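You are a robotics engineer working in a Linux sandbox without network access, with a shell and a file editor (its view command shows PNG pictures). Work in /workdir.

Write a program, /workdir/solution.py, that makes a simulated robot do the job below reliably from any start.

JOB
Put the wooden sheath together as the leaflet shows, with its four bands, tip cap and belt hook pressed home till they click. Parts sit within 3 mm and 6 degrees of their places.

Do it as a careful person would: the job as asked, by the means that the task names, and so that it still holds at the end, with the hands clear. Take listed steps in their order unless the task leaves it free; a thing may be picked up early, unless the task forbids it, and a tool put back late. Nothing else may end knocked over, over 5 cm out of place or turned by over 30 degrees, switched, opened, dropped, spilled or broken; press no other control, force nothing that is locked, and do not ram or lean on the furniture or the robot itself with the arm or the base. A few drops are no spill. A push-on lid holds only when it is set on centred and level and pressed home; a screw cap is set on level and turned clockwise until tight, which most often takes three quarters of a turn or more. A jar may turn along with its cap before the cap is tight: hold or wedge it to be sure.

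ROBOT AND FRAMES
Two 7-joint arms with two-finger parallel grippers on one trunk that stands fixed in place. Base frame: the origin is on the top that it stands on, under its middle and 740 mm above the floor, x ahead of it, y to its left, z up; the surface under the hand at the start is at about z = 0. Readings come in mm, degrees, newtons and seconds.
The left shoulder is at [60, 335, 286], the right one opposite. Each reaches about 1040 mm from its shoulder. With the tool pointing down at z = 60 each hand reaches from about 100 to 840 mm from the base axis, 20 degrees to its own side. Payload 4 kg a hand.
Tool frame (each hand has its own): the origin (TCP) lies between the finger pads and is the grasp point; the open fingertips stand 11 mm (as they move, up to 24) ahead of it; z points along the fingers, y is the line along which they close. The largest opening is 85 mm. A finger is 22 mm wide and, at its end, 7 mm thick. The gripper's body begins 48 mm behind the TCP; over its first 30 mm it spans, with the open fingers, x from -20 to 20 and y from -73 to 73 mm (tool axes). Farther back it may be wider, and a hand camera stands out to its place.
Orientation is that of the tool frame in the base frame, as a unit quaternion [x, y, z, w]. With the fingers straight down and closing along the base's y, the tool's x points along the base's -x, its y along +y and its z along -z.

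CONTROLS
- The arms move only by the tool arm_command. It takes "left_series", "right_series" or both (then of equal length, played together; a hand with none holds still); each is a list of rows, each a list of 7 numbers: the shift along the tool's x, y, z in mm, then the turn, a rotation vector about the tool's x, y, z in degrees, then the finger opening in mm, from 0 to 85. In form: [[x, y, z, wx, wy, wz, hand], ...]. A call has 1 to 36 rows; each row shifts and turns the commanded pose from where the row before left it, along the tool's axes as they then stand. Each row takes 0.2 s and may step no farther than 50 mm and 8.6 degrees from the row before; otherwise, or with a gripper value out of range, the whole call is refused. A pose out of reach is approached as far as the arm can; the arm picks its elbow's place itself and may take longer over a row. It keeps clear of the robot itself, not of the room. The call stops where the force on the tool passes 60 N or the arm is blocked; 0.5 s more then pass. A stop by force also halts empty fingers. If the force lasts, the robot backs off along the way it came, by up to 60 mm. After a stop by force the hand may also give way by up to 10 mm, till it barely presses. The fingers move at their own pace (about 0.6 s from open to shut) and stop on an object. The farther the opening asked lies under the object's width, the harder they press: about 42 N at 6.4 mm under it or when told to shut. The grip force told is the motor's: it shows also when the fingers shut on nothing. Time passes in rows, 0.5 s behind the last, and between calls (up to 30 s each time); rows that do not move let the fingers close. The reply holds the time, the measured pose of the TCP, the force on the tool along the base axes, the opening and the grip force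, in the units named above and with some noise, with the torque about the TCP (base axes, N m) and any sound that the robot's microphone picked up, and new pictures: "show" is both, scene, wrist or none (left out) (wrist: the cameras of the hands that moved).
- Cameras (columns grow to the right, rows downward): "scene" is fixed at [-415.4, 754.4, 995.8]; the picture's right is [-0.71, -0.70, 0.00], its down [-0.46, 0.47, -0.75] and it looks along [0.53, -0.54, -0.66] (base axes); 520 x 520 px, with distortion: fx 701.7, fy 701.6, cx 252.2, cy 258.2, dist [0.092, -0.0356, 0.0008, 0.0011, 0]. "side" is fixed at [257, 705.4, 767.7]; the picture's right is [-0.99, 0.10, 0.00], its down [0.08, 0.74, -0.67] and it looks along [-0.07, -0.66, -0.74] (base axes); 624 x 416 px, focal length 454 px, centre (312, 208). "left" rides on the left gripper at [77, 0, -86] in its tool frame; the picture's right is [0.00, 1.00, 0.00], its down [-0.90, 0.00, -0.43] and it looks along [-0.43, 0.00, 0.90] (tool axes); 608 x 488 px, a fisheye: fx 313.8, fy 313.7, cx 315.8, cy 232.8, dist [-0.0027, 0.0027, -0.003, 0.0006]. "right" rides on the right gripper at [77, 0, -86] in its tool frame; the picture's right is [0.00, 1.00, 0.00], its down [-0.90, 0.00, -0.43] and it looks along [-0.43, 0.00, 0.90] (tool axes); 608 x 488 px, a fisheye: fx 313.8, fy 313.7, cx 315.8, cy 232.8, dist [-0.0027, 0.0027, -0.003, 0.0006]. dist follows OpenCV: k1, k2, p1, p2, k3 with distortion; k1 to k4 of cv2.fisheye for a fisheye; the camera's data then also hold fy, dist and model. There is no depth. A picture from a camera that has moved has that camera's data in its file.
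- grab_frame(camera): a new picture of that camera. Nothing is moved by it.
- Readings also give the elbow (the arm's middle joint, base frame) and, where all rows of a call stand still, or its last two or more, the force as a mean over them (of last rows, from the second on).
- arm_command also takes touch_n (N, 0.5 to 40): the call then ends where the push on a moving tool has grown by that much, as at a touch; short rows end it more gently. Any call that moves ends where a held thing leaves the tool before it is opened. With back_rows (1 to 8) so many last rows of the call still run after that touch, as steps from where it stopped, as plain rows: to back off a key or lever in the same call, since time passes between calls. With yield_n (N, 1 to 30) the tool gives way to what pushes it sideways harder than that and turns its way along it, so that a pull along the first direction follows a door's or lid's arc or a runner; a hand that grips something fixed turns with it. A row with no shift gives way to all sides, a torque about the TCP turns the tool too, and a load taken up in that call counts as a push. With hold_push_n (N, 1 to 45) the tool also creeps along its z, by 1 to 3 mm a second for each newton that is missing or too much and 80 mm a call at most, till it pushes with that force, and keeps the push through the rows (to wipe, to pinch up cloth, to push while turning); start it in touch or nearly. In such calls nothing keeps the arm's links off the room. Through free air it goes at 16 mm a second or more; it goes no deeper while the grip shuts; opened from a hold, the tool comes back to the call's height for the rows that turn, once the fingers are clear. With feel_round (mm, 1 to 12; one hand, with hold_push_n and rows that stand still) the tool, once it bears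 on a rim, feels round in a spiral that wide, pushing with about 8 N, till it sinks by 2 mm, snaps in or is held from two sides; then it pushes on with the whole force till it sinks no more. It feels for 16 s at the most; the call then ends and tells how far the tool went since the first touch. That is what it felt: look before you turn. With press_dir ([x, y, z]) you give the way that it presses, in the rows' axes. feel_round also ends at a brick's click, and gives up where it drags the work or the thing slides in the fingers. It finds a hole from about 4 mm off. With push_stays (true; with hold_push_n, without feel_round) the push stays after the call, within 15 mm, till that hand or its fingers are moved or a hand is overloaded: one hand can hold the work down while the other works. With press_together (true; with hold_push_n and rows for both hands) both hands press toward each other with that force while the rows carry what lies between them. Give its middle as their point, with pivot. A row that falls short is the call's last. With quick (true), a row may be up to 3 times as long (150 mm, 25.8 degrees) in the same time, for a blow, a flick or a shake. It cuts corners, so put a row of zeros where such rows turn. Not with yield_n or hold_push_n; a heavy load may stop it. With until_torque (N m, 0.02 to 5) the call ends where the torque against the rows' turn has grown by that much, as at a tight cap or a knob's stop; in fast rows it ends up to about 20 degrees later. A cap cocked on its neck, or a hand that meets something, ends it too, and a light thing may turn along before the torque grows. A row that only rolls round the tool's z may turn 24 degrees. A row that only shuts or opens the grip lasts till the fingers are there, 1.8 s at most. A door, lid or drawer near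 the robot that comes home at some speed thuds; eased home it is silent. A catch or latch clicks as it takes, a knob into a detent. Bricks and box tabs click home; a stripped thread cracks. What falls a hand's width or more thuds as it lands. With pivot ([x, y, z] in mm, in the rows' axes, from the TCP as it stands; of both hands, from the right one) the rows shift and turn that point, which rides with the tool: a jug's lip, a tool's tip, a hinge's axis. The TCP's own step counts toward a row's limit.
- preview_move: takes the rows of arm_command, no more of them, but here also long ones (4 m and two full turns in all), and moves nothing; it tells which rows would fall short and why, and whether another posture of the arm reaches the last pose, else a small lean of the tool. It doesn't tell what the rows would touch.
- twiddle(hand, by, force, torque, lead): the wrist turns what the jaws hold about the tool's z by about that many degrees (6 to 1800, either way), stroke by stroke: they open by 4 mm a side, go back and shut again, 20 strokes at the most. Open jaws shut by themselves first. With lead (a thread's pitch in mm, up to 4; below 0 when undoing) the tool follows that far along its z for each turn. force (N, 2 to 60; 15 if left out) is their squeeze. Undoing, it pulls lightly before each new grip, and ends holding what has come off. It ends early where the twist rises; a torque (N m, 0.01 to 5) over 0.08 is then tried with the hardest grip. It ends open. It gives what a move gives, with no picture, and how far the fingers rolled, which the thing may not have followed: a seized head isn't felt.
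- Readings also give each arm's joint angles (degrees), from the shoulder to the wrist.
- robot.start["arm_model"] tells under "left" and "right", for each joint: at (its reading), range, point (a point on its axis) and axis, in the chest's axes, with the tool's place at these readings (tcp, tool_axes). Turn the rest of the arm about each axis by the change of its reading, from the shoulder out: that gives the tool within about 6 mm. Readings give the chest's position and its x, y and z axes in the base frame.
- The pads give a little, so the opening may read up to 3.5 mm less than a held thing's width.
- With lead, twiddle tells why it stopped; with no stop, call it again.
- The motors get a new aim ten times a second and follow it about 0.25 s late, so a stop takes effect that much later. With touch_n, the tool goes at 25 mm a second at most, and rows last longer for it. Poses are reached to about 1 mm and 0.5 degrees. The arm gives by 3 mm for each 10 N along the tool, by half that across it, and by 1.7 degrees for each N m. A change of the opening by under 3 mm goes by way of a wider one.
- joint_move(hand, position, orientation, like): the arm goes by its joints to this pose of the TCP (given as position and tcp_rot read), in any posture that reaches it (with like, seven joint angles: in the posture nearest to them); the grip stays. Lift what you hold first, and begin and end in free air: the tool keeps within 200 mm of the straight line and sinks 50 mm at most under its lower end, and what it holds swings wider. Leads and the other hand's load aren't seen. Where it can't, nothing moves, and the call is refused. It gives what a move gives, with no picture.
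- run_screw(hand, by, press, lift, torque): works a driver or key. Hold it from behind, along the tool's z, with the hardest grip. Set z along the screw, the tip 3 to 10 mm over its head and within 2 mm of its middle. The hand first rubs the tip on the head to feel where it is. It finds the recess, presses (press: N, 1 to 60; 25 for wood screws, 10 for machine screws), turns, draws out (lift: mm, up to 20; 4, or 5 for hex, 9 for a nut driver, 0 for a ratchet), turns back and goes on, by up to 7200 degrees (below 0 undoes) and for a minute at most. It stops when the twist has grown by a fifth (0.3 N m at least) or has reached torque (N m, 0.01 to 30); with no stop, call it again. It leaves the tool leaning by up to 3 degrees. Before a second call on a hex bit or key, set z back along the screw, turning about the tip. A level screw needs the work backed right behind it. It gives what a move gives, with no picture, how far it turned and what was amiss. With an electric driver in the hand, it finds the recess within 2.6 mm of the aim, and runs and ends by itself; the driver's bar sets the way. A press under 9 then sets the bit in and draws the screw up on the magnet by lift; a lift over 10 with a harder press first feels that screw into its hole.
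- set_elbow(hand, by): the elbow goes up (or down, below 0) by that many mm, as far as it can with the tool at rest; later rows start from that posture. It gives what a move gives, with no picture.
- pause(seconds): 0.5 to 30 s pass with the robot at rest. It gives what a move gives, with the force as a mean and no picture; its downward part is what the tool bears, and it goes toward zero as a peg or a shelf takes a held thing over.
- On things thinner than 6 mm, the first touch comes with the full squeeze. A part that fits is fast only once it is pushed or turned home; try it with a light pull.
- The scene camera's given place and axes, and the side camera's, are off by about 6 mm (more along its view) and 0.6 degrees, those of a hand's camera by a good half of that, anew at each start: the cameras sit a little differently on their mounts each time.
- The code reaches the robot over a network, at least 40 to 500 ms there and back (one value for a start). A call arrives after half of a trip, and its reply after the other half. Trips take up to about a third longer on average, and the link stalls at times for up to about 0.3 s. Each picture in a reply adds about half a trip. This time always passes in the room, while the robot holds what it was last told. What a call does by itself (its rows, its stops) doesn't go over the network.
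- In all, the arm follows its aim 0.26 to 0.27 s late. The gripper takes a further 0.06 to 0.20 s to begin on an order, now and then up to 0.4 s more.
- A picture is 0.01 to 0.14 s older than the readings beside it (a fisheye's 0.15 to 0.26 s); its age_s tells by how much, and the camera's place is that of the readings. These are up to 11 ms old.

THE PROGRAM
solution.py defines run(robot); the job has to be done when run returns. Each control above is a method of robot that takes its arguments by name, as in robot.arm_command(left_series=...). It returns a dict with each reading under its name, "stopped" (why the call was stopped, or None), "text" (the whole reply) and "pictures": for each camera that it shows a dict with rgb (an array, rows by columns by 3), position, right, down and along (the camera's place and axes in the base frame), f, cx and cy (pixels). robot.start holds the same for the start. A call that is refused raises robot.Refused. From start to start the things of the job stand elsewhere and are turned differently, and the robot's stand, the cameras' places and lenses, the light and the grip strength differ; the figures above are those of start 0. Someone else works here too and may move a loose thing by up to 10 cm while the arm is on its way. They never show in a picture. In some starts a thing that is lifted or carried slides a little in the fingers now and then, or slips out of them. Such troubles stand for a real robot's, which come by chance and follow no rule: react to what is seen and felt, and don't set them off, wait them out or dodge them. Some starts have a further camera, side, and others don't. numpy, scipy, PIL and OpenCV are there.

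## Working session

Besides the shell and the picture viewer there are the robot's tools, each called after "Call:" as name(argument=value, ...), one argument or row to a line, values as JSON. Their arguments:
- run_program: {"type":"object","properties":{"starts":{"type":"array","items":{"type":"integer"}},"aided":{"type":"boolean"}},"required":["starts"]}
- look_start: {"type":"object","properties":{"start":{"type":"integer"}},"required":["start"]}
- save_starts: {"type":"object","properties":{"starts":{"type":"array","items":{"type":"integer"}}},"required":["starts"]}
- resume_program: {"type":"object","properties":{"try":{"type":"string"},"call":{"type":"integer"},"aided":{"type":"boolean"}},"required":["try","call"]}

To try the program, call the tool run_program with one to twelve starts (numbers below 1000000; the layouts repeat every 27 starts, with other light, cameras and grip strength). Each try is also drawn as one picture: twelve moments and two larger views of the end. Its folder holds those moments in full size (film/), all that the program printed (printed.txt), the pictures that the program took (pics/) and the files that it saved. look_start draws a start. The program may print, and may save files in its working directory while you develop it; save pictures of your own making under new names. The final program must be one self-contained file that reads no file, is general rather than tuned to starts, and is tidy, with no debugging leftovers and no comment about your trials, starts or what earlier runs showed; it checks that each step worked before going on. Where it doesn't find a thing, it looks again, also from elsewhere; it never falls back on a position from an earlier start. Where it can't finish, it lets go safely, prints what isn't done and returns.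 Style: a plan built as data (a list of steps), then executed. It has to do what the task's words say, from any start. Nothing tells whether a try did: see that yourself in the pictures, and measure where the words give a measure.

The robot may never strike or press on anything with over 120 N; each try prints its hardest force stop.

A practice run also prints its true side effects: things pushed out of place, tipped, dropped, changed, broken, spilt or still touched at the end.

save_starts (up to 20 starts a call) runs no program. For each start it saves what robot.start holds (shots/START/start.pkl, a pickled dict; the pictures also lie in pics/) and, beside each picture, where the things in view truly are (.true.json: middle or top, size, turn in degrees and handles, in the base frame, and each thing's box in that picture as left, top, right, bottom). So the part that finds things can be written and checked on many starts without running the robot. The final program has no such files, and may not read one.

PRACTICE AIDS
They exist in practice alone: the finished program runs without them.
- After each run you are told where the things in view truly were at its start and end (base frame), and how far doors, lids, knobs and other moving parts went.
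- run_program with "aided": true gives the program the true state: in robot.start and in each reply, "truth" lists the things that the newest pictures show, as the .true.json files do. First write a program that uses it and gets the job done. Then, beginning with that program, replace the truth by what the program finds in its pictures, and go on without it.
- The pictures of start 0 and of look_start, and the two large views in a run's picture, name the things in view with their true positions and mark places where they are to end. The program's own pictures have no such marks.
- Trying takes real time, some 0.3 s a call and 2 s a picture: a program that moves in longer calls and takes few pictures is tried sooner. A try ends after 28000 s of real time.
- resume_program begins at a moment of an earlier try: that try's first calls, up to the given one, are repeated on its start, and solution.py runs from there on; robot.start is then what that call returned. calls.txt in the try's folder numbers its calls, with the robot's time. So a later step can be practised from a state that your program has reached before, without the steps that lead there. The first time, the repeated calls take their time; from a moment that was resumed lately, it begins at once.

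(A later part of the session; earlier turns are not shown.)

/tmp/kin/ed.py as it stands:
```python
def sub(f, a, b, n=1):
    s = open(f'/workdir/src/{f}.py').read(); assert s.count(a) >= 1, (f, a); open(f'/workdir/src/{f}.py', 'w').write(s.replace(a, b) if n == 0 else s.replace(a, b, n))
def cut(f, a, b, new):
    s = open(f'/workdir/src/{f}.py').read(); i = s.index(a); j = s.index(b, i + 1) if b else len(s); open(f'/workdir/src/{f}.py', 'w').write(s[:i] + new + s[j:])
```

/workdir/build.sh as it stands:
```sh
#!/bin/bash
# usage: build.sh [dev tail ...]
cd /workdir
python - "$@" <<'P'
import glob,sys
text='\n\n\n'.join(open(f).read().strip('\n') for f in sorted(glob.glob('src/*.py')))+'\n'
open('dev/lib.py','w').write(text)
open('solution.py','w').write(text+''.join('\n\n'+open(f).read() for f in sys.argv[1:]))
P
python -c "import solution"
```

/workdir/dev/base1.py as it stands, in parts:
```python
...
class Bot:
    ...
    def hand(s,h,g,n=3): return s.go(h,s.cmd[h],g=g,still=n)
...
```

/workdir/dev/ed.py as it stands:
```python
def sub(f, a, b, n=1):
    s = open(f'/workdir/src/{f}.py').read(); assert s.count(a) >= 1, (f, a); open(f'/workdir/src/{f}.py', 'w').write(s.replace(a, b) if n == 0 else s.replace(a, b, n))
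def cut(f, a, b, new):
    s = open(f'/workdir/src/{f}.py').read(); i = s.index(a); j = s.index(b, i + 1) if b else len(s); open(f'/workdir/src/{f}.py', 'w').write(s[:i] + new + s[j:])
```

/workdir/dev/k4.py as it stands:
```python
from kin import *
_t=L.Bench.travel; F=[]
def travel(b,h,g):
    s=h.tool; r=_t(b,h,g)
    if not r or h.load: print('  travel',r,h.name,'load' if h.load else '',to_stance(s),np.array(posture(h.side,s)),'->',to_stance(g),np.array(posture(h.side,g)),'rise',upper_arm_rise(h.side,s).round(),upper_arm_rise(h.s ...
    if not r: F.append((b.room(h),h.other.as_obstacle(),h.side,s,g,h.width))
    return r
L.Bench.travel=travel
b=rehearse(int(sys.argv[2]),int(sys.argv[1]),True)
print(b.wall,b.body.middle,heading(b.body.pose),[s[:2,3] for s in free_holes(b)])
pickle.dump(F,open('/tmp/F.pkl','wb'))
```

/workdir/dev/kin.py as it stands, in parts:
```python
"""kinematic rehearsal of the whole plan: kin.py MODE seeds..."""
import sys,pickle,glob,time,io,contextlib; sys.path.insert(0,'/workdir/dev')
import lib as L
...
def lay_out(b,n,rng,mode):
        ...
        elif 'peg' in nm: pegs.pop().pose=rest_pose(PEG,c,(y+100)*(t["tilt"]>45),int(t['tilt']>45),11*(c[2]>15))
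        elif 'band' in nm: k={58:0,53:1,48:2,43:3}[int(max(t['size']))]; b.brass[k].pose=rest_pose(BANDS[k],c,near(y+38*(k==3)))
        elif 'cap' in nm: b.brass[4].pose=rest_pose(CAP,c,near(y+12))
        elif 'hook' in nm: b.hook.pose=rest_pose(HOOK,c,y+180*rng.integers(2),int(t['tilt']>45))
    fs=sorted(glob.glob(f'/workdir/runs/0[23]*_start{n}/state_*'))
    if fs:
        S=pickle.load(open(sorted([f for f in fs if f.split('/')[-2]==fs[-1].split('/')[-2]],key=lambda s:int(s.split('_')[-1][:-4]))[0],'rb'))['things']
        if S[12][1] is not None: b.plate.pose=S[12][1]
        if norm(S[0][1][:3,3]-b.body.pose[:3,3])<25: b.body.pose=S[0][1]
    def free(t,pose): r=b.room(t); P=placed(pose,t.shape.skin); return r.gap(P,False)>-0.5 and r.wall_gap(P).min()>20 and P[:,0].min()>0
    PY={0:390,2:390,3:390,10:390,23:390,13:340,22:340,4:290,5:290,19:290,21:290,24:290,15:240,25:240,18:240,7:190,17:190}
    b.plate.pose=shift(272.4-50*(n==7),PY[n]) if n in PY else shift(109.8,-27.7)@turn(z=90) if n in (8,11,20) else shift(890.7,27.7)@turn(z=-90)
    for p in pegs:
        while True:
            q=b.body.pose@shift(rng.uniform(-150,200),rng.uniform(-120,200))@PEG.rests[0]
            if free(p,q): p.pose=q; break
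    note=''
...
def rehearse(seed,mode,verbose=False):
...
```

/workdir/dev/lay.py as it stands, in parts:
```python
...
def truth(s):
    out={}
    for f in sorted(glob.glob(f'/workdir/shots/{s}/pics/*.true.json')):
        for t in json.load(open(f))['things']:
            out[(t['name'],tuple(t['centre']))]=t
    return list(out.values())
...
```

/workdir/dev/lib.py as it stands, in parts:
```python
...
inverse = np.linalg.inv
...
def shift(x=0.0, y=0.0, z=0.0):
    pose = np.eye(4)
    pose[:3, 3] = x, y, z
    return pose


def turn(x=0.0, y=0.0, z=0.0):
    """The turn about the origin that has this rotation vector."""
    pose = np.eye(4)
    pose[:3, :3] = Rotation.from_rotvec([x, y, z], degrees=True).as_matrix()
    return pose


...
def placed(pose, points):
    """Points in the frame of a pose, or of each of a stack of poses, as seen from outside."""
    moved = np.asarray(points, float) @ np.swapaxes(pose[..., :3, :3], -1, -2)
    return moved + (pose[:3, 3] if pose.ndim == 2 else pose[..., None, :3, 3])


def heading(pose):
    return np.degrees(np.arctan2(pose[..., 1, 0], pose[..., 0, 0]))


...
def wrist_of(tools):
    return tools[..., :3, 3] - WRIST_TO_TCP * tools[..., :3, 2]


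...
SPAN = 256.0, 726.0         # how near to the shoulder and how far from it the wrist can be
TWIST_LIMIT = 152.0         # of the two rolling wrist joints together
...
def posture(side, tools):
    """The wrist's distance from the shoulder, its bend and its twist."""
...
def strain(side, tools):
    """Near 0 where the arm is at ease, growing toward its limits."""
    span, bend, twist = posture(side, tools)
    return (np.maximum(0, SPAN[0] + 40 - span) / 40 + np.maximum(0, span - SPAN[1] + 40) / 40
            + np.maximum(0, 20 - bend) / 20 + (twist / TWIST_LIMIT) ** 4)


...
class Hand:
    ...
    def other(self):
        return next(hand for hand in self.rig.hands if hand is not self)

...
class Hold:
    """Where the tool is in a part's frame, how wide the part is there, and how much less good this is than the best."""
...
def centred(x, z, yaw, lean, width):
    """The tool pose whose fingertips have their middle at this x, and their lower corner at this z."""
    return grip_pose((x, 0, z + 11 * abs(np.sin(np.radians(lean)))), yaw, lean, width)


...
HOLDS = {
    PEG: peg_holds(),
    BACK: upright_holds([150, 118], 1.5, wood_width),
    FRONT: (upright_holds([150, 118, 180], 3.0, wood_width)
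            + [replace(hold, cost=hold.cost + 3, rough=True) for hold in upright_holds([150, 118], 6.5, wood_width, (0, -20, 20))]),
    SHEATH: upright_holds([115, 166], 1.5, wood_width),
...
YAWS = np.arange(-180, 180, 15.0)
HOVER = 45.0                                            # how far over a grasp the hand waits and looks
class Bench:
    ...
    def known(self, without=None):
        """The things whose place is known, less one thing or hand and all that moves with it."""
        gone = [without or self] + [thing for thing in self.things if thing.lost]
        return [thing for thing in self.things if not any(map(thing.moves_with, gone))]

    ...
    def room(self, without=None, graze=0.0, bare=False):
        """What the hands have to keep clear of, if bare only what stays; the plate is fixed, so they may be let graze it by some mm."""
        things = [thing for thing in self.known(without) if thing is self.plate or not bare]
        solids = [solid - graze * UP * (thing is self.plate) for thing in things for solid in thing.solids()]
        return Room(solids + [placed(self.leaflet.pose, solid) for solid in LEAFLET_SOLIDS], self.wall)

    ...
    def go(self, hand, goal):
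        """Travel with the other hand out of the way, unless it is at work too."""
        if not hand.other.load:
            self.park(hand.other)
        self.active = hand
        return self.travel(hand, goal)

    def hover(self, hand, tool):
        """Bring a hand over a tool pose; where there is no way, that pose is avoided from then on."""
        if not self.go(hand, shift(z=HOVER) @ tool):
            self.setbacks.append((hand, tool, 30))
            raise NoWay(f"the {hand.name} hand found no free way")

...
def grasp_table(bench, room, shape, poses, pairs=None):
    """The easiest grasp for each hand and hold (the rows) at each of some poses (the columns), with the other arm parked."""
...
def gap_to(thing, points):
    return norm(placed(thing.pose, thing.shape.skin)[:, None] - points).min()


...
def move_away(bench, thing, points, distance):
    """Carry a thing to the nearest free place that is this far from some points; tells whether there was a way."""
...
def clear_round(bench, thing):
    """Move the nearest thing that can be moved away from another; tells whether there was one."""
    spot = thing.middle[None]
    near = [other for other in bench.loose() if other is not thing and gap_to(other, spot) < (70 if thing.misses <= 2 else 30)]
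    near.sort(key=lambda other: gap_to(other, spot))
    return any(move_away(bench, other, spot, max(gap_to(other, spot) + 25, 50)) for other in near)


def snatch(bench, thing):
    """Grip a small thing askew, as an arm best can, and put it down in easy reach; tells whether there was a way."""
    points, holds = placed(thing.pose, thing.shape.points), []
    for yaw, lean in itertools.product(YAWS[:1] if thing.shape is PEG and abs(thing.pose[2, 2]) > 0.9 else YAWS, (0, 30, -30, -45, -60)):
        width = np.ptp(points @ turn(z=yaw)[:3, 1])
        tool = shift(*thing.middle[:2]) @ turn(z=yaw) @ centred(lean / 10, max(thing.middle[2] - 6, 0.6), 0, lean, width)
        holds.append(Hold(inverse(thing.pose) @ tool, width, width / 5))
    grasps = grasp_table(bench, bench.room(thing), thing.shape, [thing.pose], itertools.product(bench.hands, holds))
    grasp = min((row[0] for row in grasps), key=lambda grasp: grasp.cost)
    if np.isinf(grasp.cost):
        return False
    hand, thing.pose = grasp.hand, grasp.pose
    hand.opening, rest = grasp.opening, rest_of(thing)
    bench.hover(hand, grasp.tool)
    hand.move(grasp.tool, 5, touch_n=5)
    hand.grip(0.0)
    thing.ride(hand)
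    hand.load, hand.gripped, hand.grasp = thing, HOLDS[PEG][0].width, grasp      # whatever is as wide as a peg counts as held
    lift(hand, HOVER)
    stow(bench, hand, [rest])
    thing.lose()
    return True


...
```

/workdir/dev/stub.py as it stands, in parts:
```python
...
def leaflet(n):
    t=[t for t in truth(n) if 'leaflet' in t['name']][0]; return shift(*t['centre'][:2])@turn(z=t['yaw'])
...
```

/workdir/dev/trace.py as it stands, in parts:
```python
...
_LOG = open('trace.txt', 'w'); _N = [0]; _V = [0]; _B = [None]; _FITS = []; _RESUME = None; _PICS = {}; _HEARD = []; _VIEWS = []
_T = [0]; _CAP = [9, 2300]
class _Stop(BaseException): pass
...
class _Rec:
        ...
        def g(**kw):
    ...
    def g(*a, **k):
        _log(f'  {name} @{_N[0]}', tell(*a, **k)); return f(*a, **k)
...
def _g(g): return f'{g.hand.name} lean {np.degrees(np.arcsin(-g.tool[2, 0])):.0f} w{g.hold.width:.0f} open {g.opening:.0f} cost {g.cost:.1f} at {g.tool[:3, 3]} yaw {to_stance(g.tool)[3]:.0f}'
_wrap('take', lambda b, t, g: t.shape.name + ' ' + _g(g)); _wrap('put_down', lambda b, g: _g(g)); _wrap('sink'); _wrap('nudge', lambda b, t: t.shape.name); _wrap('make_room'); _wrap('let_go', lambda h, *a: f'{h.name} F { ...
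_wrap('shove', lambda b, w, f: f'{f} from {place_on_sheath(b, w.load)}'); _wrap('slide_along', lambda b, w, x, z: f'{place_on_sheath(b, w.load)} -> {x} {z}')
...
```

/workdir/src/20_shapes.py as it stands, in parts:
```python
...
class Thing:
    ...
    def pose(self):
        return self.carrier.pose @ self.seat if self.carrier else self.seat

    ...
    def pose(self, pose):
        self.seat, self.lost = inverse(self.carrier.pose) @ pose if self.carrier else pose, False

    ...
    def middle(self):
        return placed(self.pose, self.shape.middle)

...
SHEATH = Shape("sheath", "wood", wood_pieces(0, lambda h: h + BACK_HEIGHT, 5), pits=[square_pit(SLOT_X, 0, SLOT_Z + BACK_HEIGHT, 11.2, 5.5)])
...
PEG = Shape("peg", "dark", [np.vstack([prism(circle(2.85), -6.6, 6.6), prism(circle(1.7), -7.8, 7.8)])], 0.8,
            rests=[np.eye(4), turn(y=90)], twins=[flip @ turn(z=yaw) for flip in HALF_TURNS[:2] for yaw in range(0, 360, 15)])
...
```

```bash
cd /workdir; cat > /tmp/e.py <<'E'
import sys; sys.path.insert(0,'/workdir/dev')
from ed import *
sub('50_arms','''        span, bend, twist = posture(side, tools)
        return ((span > SPAN[0]) & (span < SPAN[1]) & (bend < 108) & (np.abs(twist) < TWIST_LIMIT)
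''','''        span, bend, twist = posture(side, tools)
        behind_post = (wrist_of(tools)[..., 0] < 45) & (side * wrist_of(tools)[..., 1] < 0)
        return ((span > SPAN[0]) & (span < SPAN[1]) & (bend < 108) & (np.abs(twist) < TWIST_LIMIT) & ~behind_post
''')
sub('60_bench','''        """Bring a hand over a tool pose; where there is no way, that pose is avoided from then on."""
        if not self.go(hand, shift(z=HOVER) @ tool):
            self.setbacks.append((hand, tool, 30))
''','''        """Bring a hand over a tool pose; where there is no way, that pose is avoided from then on, and less so the load's grasp."""
        if not self.go(hand, shift(z=HOVER) @ tool):
            self.setbacks.append((hand, tool, 30))
            if hand.load:
                self.setbacks.append((hand, hand.grasp.tool, 2))
''')
E
python /tmp/e.py; ./build.sh dev/trace.py; cd dev; export OMP_NUM_THREADS=1; cat > k5.py <<'E'
from kin import *
b=rehearse(75,2)
t=b.brass[3]; print(t.pose.round(2),b.leaflet.pose[:3,3],b.wall)
for x in b.known(): print(x.shape.name,x.middle)
for bare in (0,1):
    takes=[r[0] for r in grasp_table(b,b.room(t,bare=bare),t.shape,[t.pose])]
    print([(g.hand.name,HOLDS[t.shape].index(g.hold),round(g.cost,1)) for g in takes if np.isfinite(g.cost)])
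E
python kin.py 2 29 58 | cut -c1-400 & python k5.py | cut -c1-300; wait
```

```text
75 21 FAIL 13s rows 2881 takes 4 0 1 19 1 2 2 0 0 0 worst 2.8 ['slide band 4 on: no way was found to move the band 4', 'snatched False band 4 [386. -44.  21.] [386. -44.  21.]', 'nudged False band 4 [386. -44.  21.] [0. 0. 0.]', 'Not done: slide band 4 on, press band 4 home, slide tip cap ']  belt h
[[ -0.8   0.    0.6 385.7]
 [  0.6   0.    0.8 -44.3]
 [ -0.    1.   -0.   20.7]
 [  0.    0.    0.    1. ]] [545. 103.   0.] (array([1., 0., 0.]), np.float64(687.5922209060187))
sheath [ 325.  -145.    16.5]
belt hook [ 108.1 -121.6   13. ]
band 1 [302.8 -61.1  16. ]
band 2 [ 314.1 -125.1   15.1]
band 3 [ 325.4 -189.1   14.2]
band 4 [385.7 -44.3  20.7]
tip cap [ 138.  -253.    11.9]
plate [272.4 290.   11. ]
[('left', 58, np.float64(2.3)), ('left', 59, np.float64(1.8)), ('left', 61, np.float64(1.9)), ('right', 53, np.float64(1.2))]
[('left', 58, np.float64(1.8)), ('left', 59, np.float64(1.8)), ('left', 60, np.float64(2.5)), ('left', 61, np.float64(1.6)), ('right', 24, np.float64(1.3)), ('right', 53, np.float64(1.2))]
29 2 OK  19s rows 2777 takes 6 1 1 7 1 2 2 1 4 1 worst 3.5 ['put peg 1 in: no way was found to move the peg']  tip cap@[377, -186, 17] peg@[396, 8, 3] back@[174, 99, 6]
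58 4 OK  19s rows 2984 takes 6 0 1 7 2 2 2 2 1 3 worst 1.5 ['put peg 4 in: no way was found to move the peg', 'snatched True peg [429. -56.   3.] [ 390. -180.    3.]', 'put the belt hook in: no way was found to move the belt hook', 'snatched True belt hook [159. 341.  13.] [240.   0.  13.]']  peg@[136, 38, 8] belt hook@[159, 341, 13] peg@[429, -56, 3]
```

```bash
cd /workdir; cat > /tmp/e.py <<'E'
import sys; sys.path.insert(0,'/workdir/dev')
from ed import *
sub('70_handling','''    near.sort(key=lambda other: gap_to(other, spot))
    return any(move_away(bench, other, spot, max(gap_to(other, spot) + 25, 50)) for other in near)
''','''    for other in sorted(near, key=lambda other: gap_to(other, spot)):
        place = placed(other.pose, other.shape.skin)
        if move_away(bench, other, spot, max(gap_to(other, spot) + 25, 50)):
            if other.shape is SHEATH:       # which may have to go back there to be worked on
                move_away(bench, thing, place, 80)
            return True
    return False
''')
E
python /tmp/e.py; ./build.sh dev/trace.py; cd dev; export OMP_NUM_THREADS=1; (python kin.py 2 75 $(seq 98 118) > /tmp/a.txt 2>&1 &  python kin.py 1 28 33 36 39 41 43 53 55 60 63 66 68 70 80 82 87 90 93 95 97 107 122 > /tmp/b.txt 2>&1; wait); cat /tmp/a.txt /tmp/b.txt | cut -c1-420
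```

```text
75 21 OK  11s rows 3016 takes 4 0 1 10 1 2 2 3 2 3 worst 2.8 ['slide band 4 on: no way was found to move the band 4']  belt hook@[108, -122, 13] band 4@[386, -44, 21] front@[311, -49, 9]
98 17 FAIL 0s rows 72 takes 0 0 0 0 0 0 0 0 0 0 worst 0.0 ["look the table over: 'NoneType' object is not subscriptable", 'Not done: look the table over, put peg 1 in, put peg 2 in, p'] 
99 18 OK  16s rows 2510 takes 6 1 1 7 1 2 2 1 1 1 worst 2.1 ['put peg 3 in: no way was found to move the peg']  peg@[405, 68, 8] band 2@[266, -71, 7] peg@[112, -81, 3]
100 19 OK  7s rows 2313 takes 4 0 1 7 3 2 1 1 1 1 worst 1.4 [] 
101 20 OK  12s rows 2679 takes 4 0 1 7 2 2 2 2 2 2 worst 1.3 ['put peg 4 in: no way was found to move the peg', 'snatched True peg [165. -92.   3.] [ 510. -180.    3.]']  band 1@[583, 51, 7] band 3@[619, -49, 14] peg@[165, -92, 3]
102 21 OK  11s rows 2533 takes 4 0 1 7 3 2 2 2 2 1 worst 3.1 [] 
103 22 OK  18s rows 2710 takes 6 0 1 8 1 2 2 2 1 2 worst 3.8 ['put the belt hook in: no way was found to move the belt hook', 'snatched True belt hook [403.  28.   9.] [180.  -0.   9.]']  peg@[383, 100, 3] belt hook@[403, 28, 9]
104 23 OK  16s rows 2515 takes 4 0 1 7 1 3 2 1 4 1 worst 4.3 [] 
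105 24 OK  20s rows 2816 takes 6 0 1 7 2 2 2 3 2 1 worst 4.2 ['slide band 4 on: the left hand found no free way']  band 4@[387, -31, 7] peg@[292, 170, 3] tip cap@[352, -254, 17]
106 25 OK  13s rows 2832 takes 4 0 1 7 1 3 5 2 1 1 worst 1.8 [] 
107 26 OK  15s rows 2589 takes 5 1 1 7 1 2 2 2 1 1 worst 2.5 ['put peg 4 in: no way was found to move the peg']  peg@[596, 119, 3] band 4@[321, 70, 21] peg@[653, 158, 8]
108 0 OK  29s rows 3154 takes 6 1 1 7 3 3 2 3 2 1 worst 1.2 ['put peg 4 in: no way was found to move the peg']  band 4@[286, -29, 13] band 1@[396, -28, 28] band 2@[175, -73, 7]
109 1 OK  8s rows 2393 takes 4 0 1 7 1 1 1 2 2 1 worst 3.7 [] 
110 2 OK  18s rows 2746 takes 5 0 1 7 1 2 3 1 4 1 worst 3.5 [] 
111 3 OK  11s rows 2601 takes 4 0 1 7 2 2 2 1 2 3 worst 1.6 [] 
112 4 OK  20s rows 2690 takes 6 0 1 7 2 2 2 2 1 2 worst 2.7 [] 
113 5 OK  6s rows 2195 takes 4 0 1 7 1 2 1 2 1 1 worst 3.2 [] 
114 6 OK  16s rows 2823 takes 5 1 1 7 2 2 3 2 2 1 worst 1.2 ['put peg 4 in: no way was found to move the peg']  band 3@[329, 70, 14] front@[538, -22, 9] band 1@[282, 13, 7]
115 7 OK  13s rows 3059 takes 4 0 1 8 3 2 2 2 4 2 worst 4.0 ['slide tip cap on: the right hand found no free way']  tip cap@[328, -261, 17] belt hook@[364, 36, 13] band 1@[196, -284, 7]
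116 8 OK  12s rows 2584 takes 4 0 1 7 2 2 2 2 2 1 worst 3.6 ['slide tip cap on: no way was found to move the tip cap', 'snatched True tip cap [741.  18.  17.] [570.  -0.  17.]']  tip cap@[741, 18, 17] band 2@[600, -87, 26] front@[392, 65, 9]
117 9 OK  13s rows 2631 takes 5 1 1 7 1 1 1 1 2 3 worst 1.9 ['put peg 4 in: no way was found to move the peg']  front@[600, 3, 9] belt hook@[825, 229, 13] band 2@[381, 100, 15]
118 10 OK  16s rows 3003 takes 4 0 1 8 3 2 3 2 2 3 worst 4.2 [] 
28 1 OK  5s rows 2309 takes 4 0 1 7 1 1 1 1 2 1 worst 2.2 [] 
33 6 OK  9s rows 2538 takes 4 0 1 7 1 2 2 2 2 1 worst 1.7 [] 
36 9 OK  11s rows 2513 takes 5 1 1 7 1 1 1 1 2 1 worst 3.5 ['put peg 4 in: no way was found to move the peg']  front@[662, 15, 9] tip cap@[177, 110, 12] peg@[710, 59, 8]
39 12 OK  7s rows 2447 takes 4 0 1 7 2 2 2 1 1 1 worst 1.8 [] 
41 14 OK  13s rows 2640 takes 5 0 1 7 1 2 2 1 2 2 worst 5.9 [] 
43 16 FAIL 3s rows 469 takes 3 0 0 0 0 0 0 0 0 0 worst 1.7 ['put peg 4 in: no way was found to move the peg', 'snatched False peg [984.  37.   8.] [984.  37.   8.]', 'nudged True peg [984.   2.   8.] [ 0. -1. -0.]', 'snatched False peg [984.   2.   8.] [984.   2.   8.]', 'nudged True peg [984. -33.   8.] [ 0. -1.  0.]', 'snatched False peg [984. -33.   8.] [984. -33.   8.]', 'nudged False peg [984. -33.   8.] [ 0. -1
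53 26 OK  7s rows 2352 takes 4 0 1 7 1 2 2 1 1 1 worst 2.9 [] 
55 1 OK  7s rows 2411 takes 4 0 1 7 1 1 1 2 2 1 worst 2.2 [] 
60 6 OK  10s rows 2566 takes 4 1 1 7 1 2 2 2 2 1 worst 3.7 ['put peg 4 in: no way was found to move the peg']  peg@[787, -10, 8] peg@[837, -57, 8] back@[618, 128, 6]
63 9 OK  10s rows 2468 takes 5 1 1 7 1 1 1 1 2 1 worst 1.9 ['put peg 4 in: no way was found to move the peg']  band 4@[372, -47, 13] peg@[867, 240, 8] tip cap@[197, 169, 12]
66 12 OK  6s rows 2392 takes 4 0 1 7 2 2 1 1 1 1 worst 1.8 [] 
68 14 OK  14s rows 2698 takes 5 0 1 7 1 2 2 2 2 2 worst 5.9 [] 
70 16 OK  6s rows 2432 takes 4 0 1 7 1 1 2 1 2 1 worst 1.2 ['put peg 4 in: no way was found to move the peg', 'snatched True peg [975.  58.   8.] [540. 180.   8.]']  peg@[975, 58, 8] peg@[856, 153, 8]
80 26 OK  6s rows 2357 takes 4 0 1 7 1 2 2 1 1 1 worst 2.5 [] 
82 1 OK  7s rows 2406 takes 4 0 1 7 1 1 1 2 2 1 worst 2.2 [] 
87 6 OK  11s rows 2626 takes 4 0 1 7 1 2 2 2 2 1 worst 1.2 ['put peg 4 in: no way was found to move the peg', 'snatched True peg [832.  36.   3.] [ 240. -210.    3.]']  band 3@[288, 155, 14] peg@[739, 191, 8] back@[591, 46, 5]
90 9 FAIL 3s rows 285 takes 1 0 0 0 0 0 0 0 0 0 worst 0.4 ['put peg 2 in: no way was found to move the peg', 'snatched False peg [ 939. -168.    8.] [ 939. -168.    8.]', 'nudged False peg [ 939. -168.    8.] [ 0. -1.  0.]', 'Not done: put peg 2 in, put peg 3 in, put peg 4 in, lay the ']  band 2@[427, 34, 15] front@[632, -20, 9] peg@[939, -168, 8]
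93 12 OK  9s rows 2432 takes 4 0 1 7 2 2 1 1 2 1 worst 1.5 [] 
95 14 OK  18s rows 2811 takes 5 1 1 7 1 2 2 2 2 2 worst 5.9 ['put peg 1 in: no way was found to move the peg']  band 4@[383, -32, 13] peg@[660, -1, 8] back@[731, 85, 6]
97 16 OK  9s rows 2418 takes 4 1 1 7 1 1 2 1 2 1 worst 4.2 ['put peg 2 in: no way was found to move the peg']  peg@[682, 8, 8] peg@[951, 55, 8] tip cap@[168, 116, 12]
107 26 OK  8s rows 2346 takes 4 0 1 7 1 2 2 1 1 1 worst 1.2 [] 
122 14 OK  14s rows 2637 takes 5 0 1 7 1 2 2 1 2 2 worst 5.9 [] 
```

```bash
cd /workdir; cat > /tmp/e.py <<'E'
import sys; sys.path.insert(0,'/workdir/dev')
from ed import *
cut('70_handling','''    points, holds = placed(thing.pose, thing.shape.points), []''','''    grasps = grasp_table(bench, bench.room(thing), thing.shape, [thing.pose], itertools''','''    points, holds = placed(thing.pose, thing.shape.points), []
    yaws = YAWS[:1] if thing.shape is PEG and abs(thing.pose[2, 2]) > 0.9 else YAWS
    for yaw, lean, depth in itertools.product(yaws, (0, 30, -30, -45, -52, -60), (6, 2)):
        width = np.ptp(points @ turn(z=yaw)[:3, 1])
        tool = shift(*thing.middle[:2]) @ turn(z=yaw) @ centred(lean * depth / 60, max(thing.middle[2] - depth, 0.6), 0, lean, width)
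        holds.append(Hold(inverse(thing.pose) @ tool, width, width / 5 + 6 - depth))
''')
E
python /tmp/e.py; ./build.sh dev/trace.py; cd dev; export OMP_NUM_THREADS=1; python kin.py 1 43 70 87 | cut -c1-400 & python kin.py 1 90 | cut -c1-400; wait; python -c "
from stub import *
for n in (1,6,9,12,14,16,26): print(n,leaflet(n)[:3,3],heading(leaflet(n)),[(t['name'][-4:],t['centre']) for t in truth(n) if t['centre'][0]>800])"
```

```text
90 9 FAIL 3s rows 285 takes 1 0 0 0 0 0 0 0 0 0 worst 0.4 ['put peg 2 in: no way was found to move the peg', 'snatched False peg [ 939. -168.    8.] [ 939. -168.    8.]', 'nudged False peg [ 939. -168.    8.] [0. 0. 0.]', 'Not done: put peg 2 in, put peg 3 in, put peg 4 in, lay the ']  band 2@[427, 34, 15] front@[632, -20, 9] peg@[939, -168, 8]
43 16 OK  7s rows 2435 takes 4 0 1 7 1 1 2 1 2 1 worst 2.6 ['put peg 4 in: no way was found to move the peg', 'snatched True peg [984.  37.   8.] [540. 180.   8.]']  peg@[984, 37, 8] band 4@[296, 13, 13] peg@[924, 173, 8]
70 16 OK  7s rows 2439 takes 4 0 1 7 1 1 2 1 2 1 worst 1.2 ['put peg 4 in: no way was found to move the peg', 'snatched True peg [975.  58.   8.] [540. 180.   8.]']  peg@[975, 58, 8] peg@[856, 153, 8]
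87 6 OK  11s rows 2627 takes 4 0 1 7 1 2 2 2 2 1 worst 1.2 ['put peg 4 in: no way was found to move the peg', 'snatched True peg [832.  36.   3.] [ 240. -210.    3.]']  band 3@[288, 155, 14] peg@[739, 191, 8] back@[591, 46, 5]
1 [ 733. -240.    0.] -170.0 [(' peg', [825.0, 47.0, 8.0]), (' peg', [843.0, -71.0, 8.0]), (' peg', [801.0, 271.0, 8.0])]
6 [ 545. -254.    0.] -171.0 [(' peg', [832.0, 36.0, 3.0]), (' peg', [818.0, -68.0, 8.0])]
9 [ 614. -245.    0.] 180.0 [(' peg', [851.0, 142.0, 8.0]), (' peg', [870.0, -111.0, 8.0])]
12 [ 601. -276.    0.] -178.0 []
14 [ 577. -243.    0.] 176.0 [(' peg', [916.0, 201.0, 8.0]), (' peg', [890.0, 107.0, 8.0]), ('hook', [939.0, -61.0, 14.0])]
16 [ 510. -237.    0.] 177.0 [(' peg', [943.0, 36.0, 8.0])]
26 [ 593. -270.    0.] 179.0 [('hook', [811.0, -26.0, 14.0])]
```

```bash
cd /workdir; sed -i 's/_CAP = \[9, 2300\]/_CAP = [12, 2800]/' dev/trace.py; sed -i "s/_wrap('make_room');/_wrap('make_room'); _wrap('snatch', lambda b, t: t.shape.name);/" dev/trace.py; ./build.sh dev/trace.py; cd dev; export OMP_NUM_THREADS=1; (python kin.py 0 $(seq 0 13) > /tmp/a.txt 2>&1 &  python kin.py 0 $(seq 14 26) > /tmp/b.txt 2>&1; wait); cat /tmp/a.txt /tmp/b.txt | cut -c1-220
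```

```text
0 0 OK  20s rows 2622 takes 6 1 1 7 1 2 2 2 2 1 worst 1.2 ['put peg 4 in: no way was found to move the peg'] 
1 1 OK  6s rows 2323 takes 4 0 1 7 1 1 1 1 2 1 worst 2.2 [] 
2 2 OK  7s rows 2274 takes 4 0 1 7 1 2 2 1 1 1 worst 3.5 [] 
3 3 OK  8s rows 2318 takes 4 0 1 7 1 2 2 1 2 1 worst 1.6 [] 
4 4 OK  10s rows 2427 takes 4 0 1 7 2 2 2 2 1 1 worst 1.6 [] 
5 5 OK  7s rows 2252 takes 4 0 1 7 1 2 1 2 1 1 worst 1.0 [] 
6 6 OK  16s rows 2656 takes 5 1 1 7 1 2 2 2 2 1 worst 1.2 ['put peg 4 in: no way was found to move the peg'] 
7 7 OK  11s rows 2803 takes 4 0 1 8 2 2 2 2 2 1 worst 3.3 [] 
8 8 OK  24s rows 2716 takes 4 0 1 8 2 2 2 2 2 1 worst 3.4 ['put the belt hook in: no way was found to move the belt hook', 'snatched True belt hook [  57. -117.   13.] [360.  -0.  13.]'] 
9 9 OK  12s rows 2462 takes 5 1 1 7 1 1 1 1 2 1 worst 1.9 ['put peg 4 in: no way was found to move the peg'] 
10 10 OK  12s rows 2475 takes 4 0 1 7 1 2 2 2 2 2 worst 1.5 [] 
11 11 OK  7s rows 2170 takes 4 0 1 7 2 1 1 1 2 1 worst 1.3 [] 
12 12 OK  8s rows 2456 takes 4 0 1 7 2 2 2 1 1 1 worst 1.8 [] 
13 13 OK  7s rows 2229 takes 4 0 1 7 1 2 2 2 1 1 worst 0.8 [] 
14 14 OK  13s rows 2616 takes 5 0 1 7 1 2 2 1 2 2 worst 5.9 [] 
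15 15 OK  9s rows 2368 takes 4 0 1 7 1 2 2 2 1 1 worst 3.1 [] 
16 16 OK  12s rows 2341 takes 4 0 1 7 1 1 2 1 2 1 worst 6.2 [] 
17 17 FAIL 0s rows 72 takes 0 0 0 0 0 0 0 0 0 0 worst 0.0 ["look the table over: 'NoneType' object is not subscriptable", 'Not done: look the table over, put peg 1 in, put peg 2 in, p'] 
18 18 OK  12s rows 2299 takes 5 1 1 7 1 2 2 1 1 1 worst 2.1 ['put peg 4 in: no way was found to move the peg'] 
19 19 OK  5s rows 2060 takes 4 0 1 7 1 2 1 1 1 1 worst 1.3 [] 
20 20 OK  12s rows 2384 takes 4 0 1 7 2 2 2 2 2 1 worst 3.1 [] 
21 21 OK  9s rows 2362 takes 4 0 1 7 1 2 2 2 2 1 worst 2.8 [] 
22 22 OK  8s rows 2212 takes 4 0 1 7 1 2 2 2 1 1 worst 0.9 [] 
23 23 OK  9s rows 2288 takes 4 0 1 7 1 2 2 1 2 1 worst 0.9 [] 
24 24 OK  9s rows 2391 takes 4 0 1 7 2 2 2 2 1 1 worst 3.5 [] 
25 25 OK  6s rows 2251 takes 4 0 1 7 1 2 2 1 1 1 worst 2.0 [] 
26 26 OK  7s rows 2345 takes 4 0 1 7 1 2 2 1 1 1 worst 2.5 [] 
```

```bash
cd /workdir; grep "take.*hook" runs/03*_start8/trace.txt | cut -c1-200; sed -n 1,40p runs/036_start17/trace.txt | cut -c1-170; cd dev; cat > k6.py <<'E'
from kin import *
_s=L.snatch
def sn(b,t):
    print(t.middle,heading(t.pose)); 
    takes=[r[0] for r in grasp_table(b,b.room(t),t.shape,[t.pose])]
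    print([(g.hand.name,HOLDS[t.shape].index(g.hold),round(g.cost,1)) for g in takes if np.isfinite(g.cost)]); return _s(b,t)
L.snatch=sn
b=rehearse(8,0)
E
python k6.py | cut -c1-250
```

```text
runs/031_start8/trace.txt:  take_stock @87 ['back', 'front', 'belt hook', 'peg', 'peg', 'peg', 'peg', 'band 1', 'band 2', 'band 3', 'band 4', 'tip cap', 'plate']
runs/031_start8/trace.txt:  take_stock @897 ['sheath', 'belt hook', 'tip cap', 'plate']
runs/033_start8/trace.txt:  take_stock @87 ['back', 'front', 'belt hook', 'peg', 'peg', 'peg', 'peg', 'band 1', 'band 2', 'band 3', 'band 4', 'tip cap', 'plate']
runs/033_start8/trace.txt:  take_stock @948 ['sheath', 'belt hook', 'plate']
runs/033_start8/trace.txt:  take @1003 belt hook left lean 0 w18 open 34 cost 0.1 at [  48.8 -118.5   34.6] yaw 16
== find the leaflet @0 t=0 cpu=1
== look the table over @0 t=0 cpu=2
    calibrate left 6 130 [-0.4  0.9 -1.3] [ 1.3 -0.8  1.8]
    calibrate right 6 187 [-0.9  1.2  3.8] [ 0.5  0.1 -5.5]
    fit#0 survey leaflet support 0.79 d [ 4.5 -3.3  0.0] [-0.0  0.0 -0.4] at [552.0 -32.8 132.5] -93.57 T [577 -35 133] -94 0
  take_stock @80 ['back', 'front', 'belt hook', 'peg', 'peg', 'peg', 'peg', 'band 1', 'band 2', 'band 3', 'band 4', 'tip cap', 'plate']
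    fit#1 find_halves back support 0.78 d [-4.4  0.4  0.0] [-0.0  0.0  0.8] at [344.1 -35.8   5.5] -91.18 T [344 -39   9] -91 0
    fit#2 find_halves front support 0.96 d [-1.2  0.5  0.0] [-0.0 -0.0  0.7] at [344.1 -39.0   9.2] -91.27 T [344 -39   9] -91 0
    fit#3 find_halves back support 0.03 d [-2.4 -5.1  0.0] [ 0.0 -0.0 -1.1] at [237.8 -73.4   5.5] -89.08 T [221 -37   6] 155 90
    fit#4 find_halves front support 0.03 d [ 0.8 -5.0  0.0] [ 0.0 -0.0 -1.3] at [238.0 -76.6   9.2] -89.27 T [221 -37   6] 155 90
    fit#5 find_halves back support 0.05 d [-6.6 -4.9  0.0] [-0.0 -0.0 -1.1] at [237.8 -73.2   5.5] -89.08 T [221 -37   6] 155 90
    fit#6 find_halves front support 0.05 d [-3.3 -4.7 -0.0] [ 0.0 -0.0 -1.2] at [238.1 -76.5   9.2] -89.23 T [221 -37   6] 155 90
    fit#7 find_plate plate support 0.32 d [-0.2  0.1  0.0] [0.0 0.0 0.0] at [272.3 190.1  11.0] 0.03 T [120 145  14] -37 0
      97 l [ 163.7 -249.5   87.5] F [-0.2 -0.8 -0.2] T [ 0 -1  1] w 85.0  ["left hand out of reach, approached as far as the arm can: row 6 (row 6: the arm would meet the
    found [71 62 64 71 49] [ 184.5 -287.7   15.5]
    found [55 81 66 62 46] [ 148.1 -373.7   15.5]
    found [49 54 59 76 45] [ 307.6 -383.8   15.5]
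    found [53 58 68 68 43] [ 267.8 -435.6   15.5]
    found [55 62 45 52 87] [ 352.5 -496.9   28.2]
    recognise belt hook @117 [114.0 152.0  15.0] 0.66 [119.9 144.7  13.0] yaw -37 up 1
    recognise belt hook @121 [119.9 144.7  13.0] 0.81 [119.7 144.5  13.0] yaw -37 up 1
    recognise peg @125 [127.8 271.0   7.0] 0.78 [127.5 271.1   7.8] yaw 15 up 1
    recognise peg @128 [87.5 -2.0  7.0] 0.87 [88.4 -2.5  7.8] yaw -0 up 1
    recognise peg @132 [134.8 -87.8   7.0] 0.83 [133.9 -88.3   7.8] yaw 150 up 1
    recognise peg @136 [442.8 -45.8   7.0] 0.81 [443.9 -46.4   7.8] yaw 150 up 1
== put peg 1 in @136 t=214 cpu=27
  take_stock @166 ['back']
    fit#8 find_halves back support 0.93 d [-2.6  1.7  0.0] [-0.0  0.0 -1.1] at [220.5 -37.0   5.5] -89.08 T [221 -37   6] 155 90
    fit#9 find_halves front support 0.81 d [-0.2  1.6 -0.0] [-0.0 -0.0 -1.1] at [220.6 -39.4   9.2] -89.09 T [221 -37   6] 155 90
  take @170 peg left lean -0 w6 open 22 cost 0.0 at [132.2 -82.0  33.4] yaw 105
    fit#10 confirm peg support 1.00 d [0.1 0.5 0.0] [0.0 0.0 0.0] at [133.3 -88.3   7.8] 105.00 T [134 -88   8] 45 0
      174 l [131.1 -82.5  49.0] F [-0.5 -0.5  0.3] T [-2 -2 -1] w 22.5 touch 
      settle x1 [-0.0 -0.7  0.6] [-0.1 -0.1  0.1]
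      176 l [132.0 -80.5  36.2] F [ 0.9  0.7 -0.2] T [-4  1  1] w 22.5 touch 
      settle x1 [ 0.3 -0.4  0.2] [-0.1 -0.1  0.1]
    fit#11 look_in_hand peg support 0.58 d [0.1 0.0 0.0] [-0.0  0.1 -0.0] at [ 198.5 -103.9   56.9] 105.85 T [ 198 -104   57] 47 0
    fit#12 confirm back support 0.96 d [0.6 0.1 0.0] [-0.0 -0.0 -0.1] at [220.6 -37.5   5.5] -89.23 T [221 -37   6] 155 90
  sink @183 
      184 l [ 198.2 -100.5   49.5] F [-0.7  0.1  0.8] T [-2 -2  0] w 5.8 touch 
      settle x8 [ 0.2 -0.3 -0.4] [ 0.4  0.1 -0.5]
8 8 OK  21s rows 2716 takes 4 0 1 8 2 2 2 2 2 1 worst 3.4 ['put the belt hook in: no way was found to move the belt hook', '[  57. -117.   13.] -164.00000000000003', "[('right', 5, np.float64(124.5)), ('right', 7, np.float64(24", 'snatched True belt 
```

```bash
cd /workdir/dev; export OMP_NUM_THREADS=1; sed -i "s/if norm(S\[0\]\[1\]\[:3,3\]/if S[0][1] is not None and norm(S[0][1][:3,3]/" kin.py; python k6.py | cut -c150-900 &  python k4.py 0 8 | tail -24 | cut -c1-200; wait
```

```text
  travel True left load [654.7  90.   70.7 180.  -25.    0. ] [646.5  85.9  29.1] -> [ 505.3  188.8  113.6 -100.   -25.     0. ] [481.   45.6 108. ] rise 30.0 53.0
  travel True right load [ 619.    19.    69.2 -159.     0.     0. ] [668.1  69.2 -11.3] -> [510.   90.   69.2 180.    0.    0. ] [625.9  61.3 -43.4] rise 29.0 35.0
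  travel True left load [655.  90.  71. 180. -25.   0.] [646.8  85.9  29.1] -> [ 505.4  189.2  115.  -100.   -25.     0. ] [481.3  45.7 108. ] rise 30.0 53.0
  travel True right load [612.5  59.7  71.2 166.   45.    0. ] [679.   43.8 -30.4] -> [ 310.5  -25.2   71.2 -150.    45.     0. ] [398.4  27.7 -18.3] rise 20.0 46.0
  travel True left load [ 629.7  159.1   71.8 -150.   -25.     0. ] [599.9  73.1  57.6] -> [ 505.9  192.   116.6 -100.   -25.     0. ] [481.3  46.  107.7] rise 36.0 53.0
  travel False right  [ 425.  -267.    70.9   80.   -25.     0. ] [ 377.    28.1 -115.8] -> [-157.6 -178.5   80.3   16.   -45.     0. ] [268.3  45.3  51.9] rise 56.0 51.0
  travel False right  [ 425.  -267.    70.9   80.   -25.     0. ] [ 377.    28.1 -115.8] -> [-157.6 -178.5   80.3 -164.    45.     0. ] [ 268.3   45.3 -128.1] rise 56.0 51.0
  travel False right  [ 425.  -267.    70.9   80.   -25.     0. ] [ 377.    28.1 -115.8] -> [-225.3 -198.    81.1 -164.    60.     0. ] [ 320.5   58.4 -139.2] rise 56.0 39.0
  travel False right  [ 425.  -267.    70.9   80.   -25.     0. ] [ 377.    28.1 -115.8] -> [-157.6 -178.5   80.3   16.   -45.     0. ] [268.3  45.3  51.9] rise 56.0 51.0
  travel False right  [ 425.  -267.    70.9   80.   -25.     0. ] [ 377.    28.1 -115.8] -> [-157.6 -178.5   80.3 -164.    45.     0. ] [ 268.3   45.3 -128.1] rise 56.0 51.0
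  travel False right  [ 425.  -267.    70.9   80.   -25.     0. ] [ 377.    28.1 -115.8] -> [-225.3 -198.    81.1 -164.    60.     0. ] [ 320.5   58.4 -139.2] rise 56.0 39.0
  travel False right  [ 425.  -267.    70.9   80.   -25.     0. ] [ 377.    28.1 -115.8] -> [-157.6 -178.5   80.3   16.   -45.     0. ] [268.3  45.3  51.9] rise 56.0 51.0
  travel False right  [ 425.  -267.    70.9   80.   -25.     0. ] [ 377.    28.1 -115.8] -> [-157.6 -178.5   80.3 -164.    45.     0. ] [ 268.3   45.3 -128.1] rise 56.0 51.0
  travel False right  [ 425.  -267.    70.9   80.   -25.     0. ] [ 377.    28.1 -115.8] -> [-225.3 -198.    81.1 -164.    60.     0. ] [ 320.5   58.4 -139.2] rise 56.0 39.0
  travel False right  [ 425.  -267.    70.9   80.   -25.     0. ] [ 377.    28.1 -115.8] -> [-157.6 -178.5   80.3   16.   -45.     0. ] [268.3  45.3  51.9] rise 56.0 51.0
  travel False right  [ 425.  -267.    70.9   80.   -25.     0. ] [ 377.    28.1 -115.8] -> [-157.6 -178.5   80.3 -164.    45.     0. ] [ 268.3   45.3 -128.1] rise 56.0 51.0
  travel False right  [ 425.  -267.    70.9   80.   -25.     0. ] [ 377.    28.1 -115.8] -> [-225.3 -198.    81.1 -164.    60.     0. ] [ 320.5   58.4 -139.2] rise 56.0 39.0
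put the belt hook in: no way was found to move the belt hook
  travel True left load [  57.  -117.    74.3   45.     0.     0. ] [462.5  40.  -44.6] -> [360.    0.   74.3 135.    0.    0. ] [460.2  39.7   3.2] rise 54.0 54.0
snatched True belt hook [  57. -117.   13.] [360.  -0.  13.]
  travel True right load [357.8   7.8  79.6 -74.    0.    0. ] [465.6  41.   57. ] -> [ 424.8 -268.1  101.8   80.     0.     0. ] [ 391.4   36.3 -110.4] rise 54.0 64.0
The sheath is put together.
8 8 FAIL 21s rows 2716 takes 4 0 1 8 2 2 2 2 2 1 worst 3.4 [''] 
(array([0., 1., 0.]), np.float64(413.5339580492016)) [ 440.  -140.    16.5] 80.00000000000001 []
00000000000003', "[('right', 5, np.float64(124.5)), ('right', 7, np.float64(24", 'snatched True belt hook [  57. -117.   13.] [360.  -0.  13.]'] 
```

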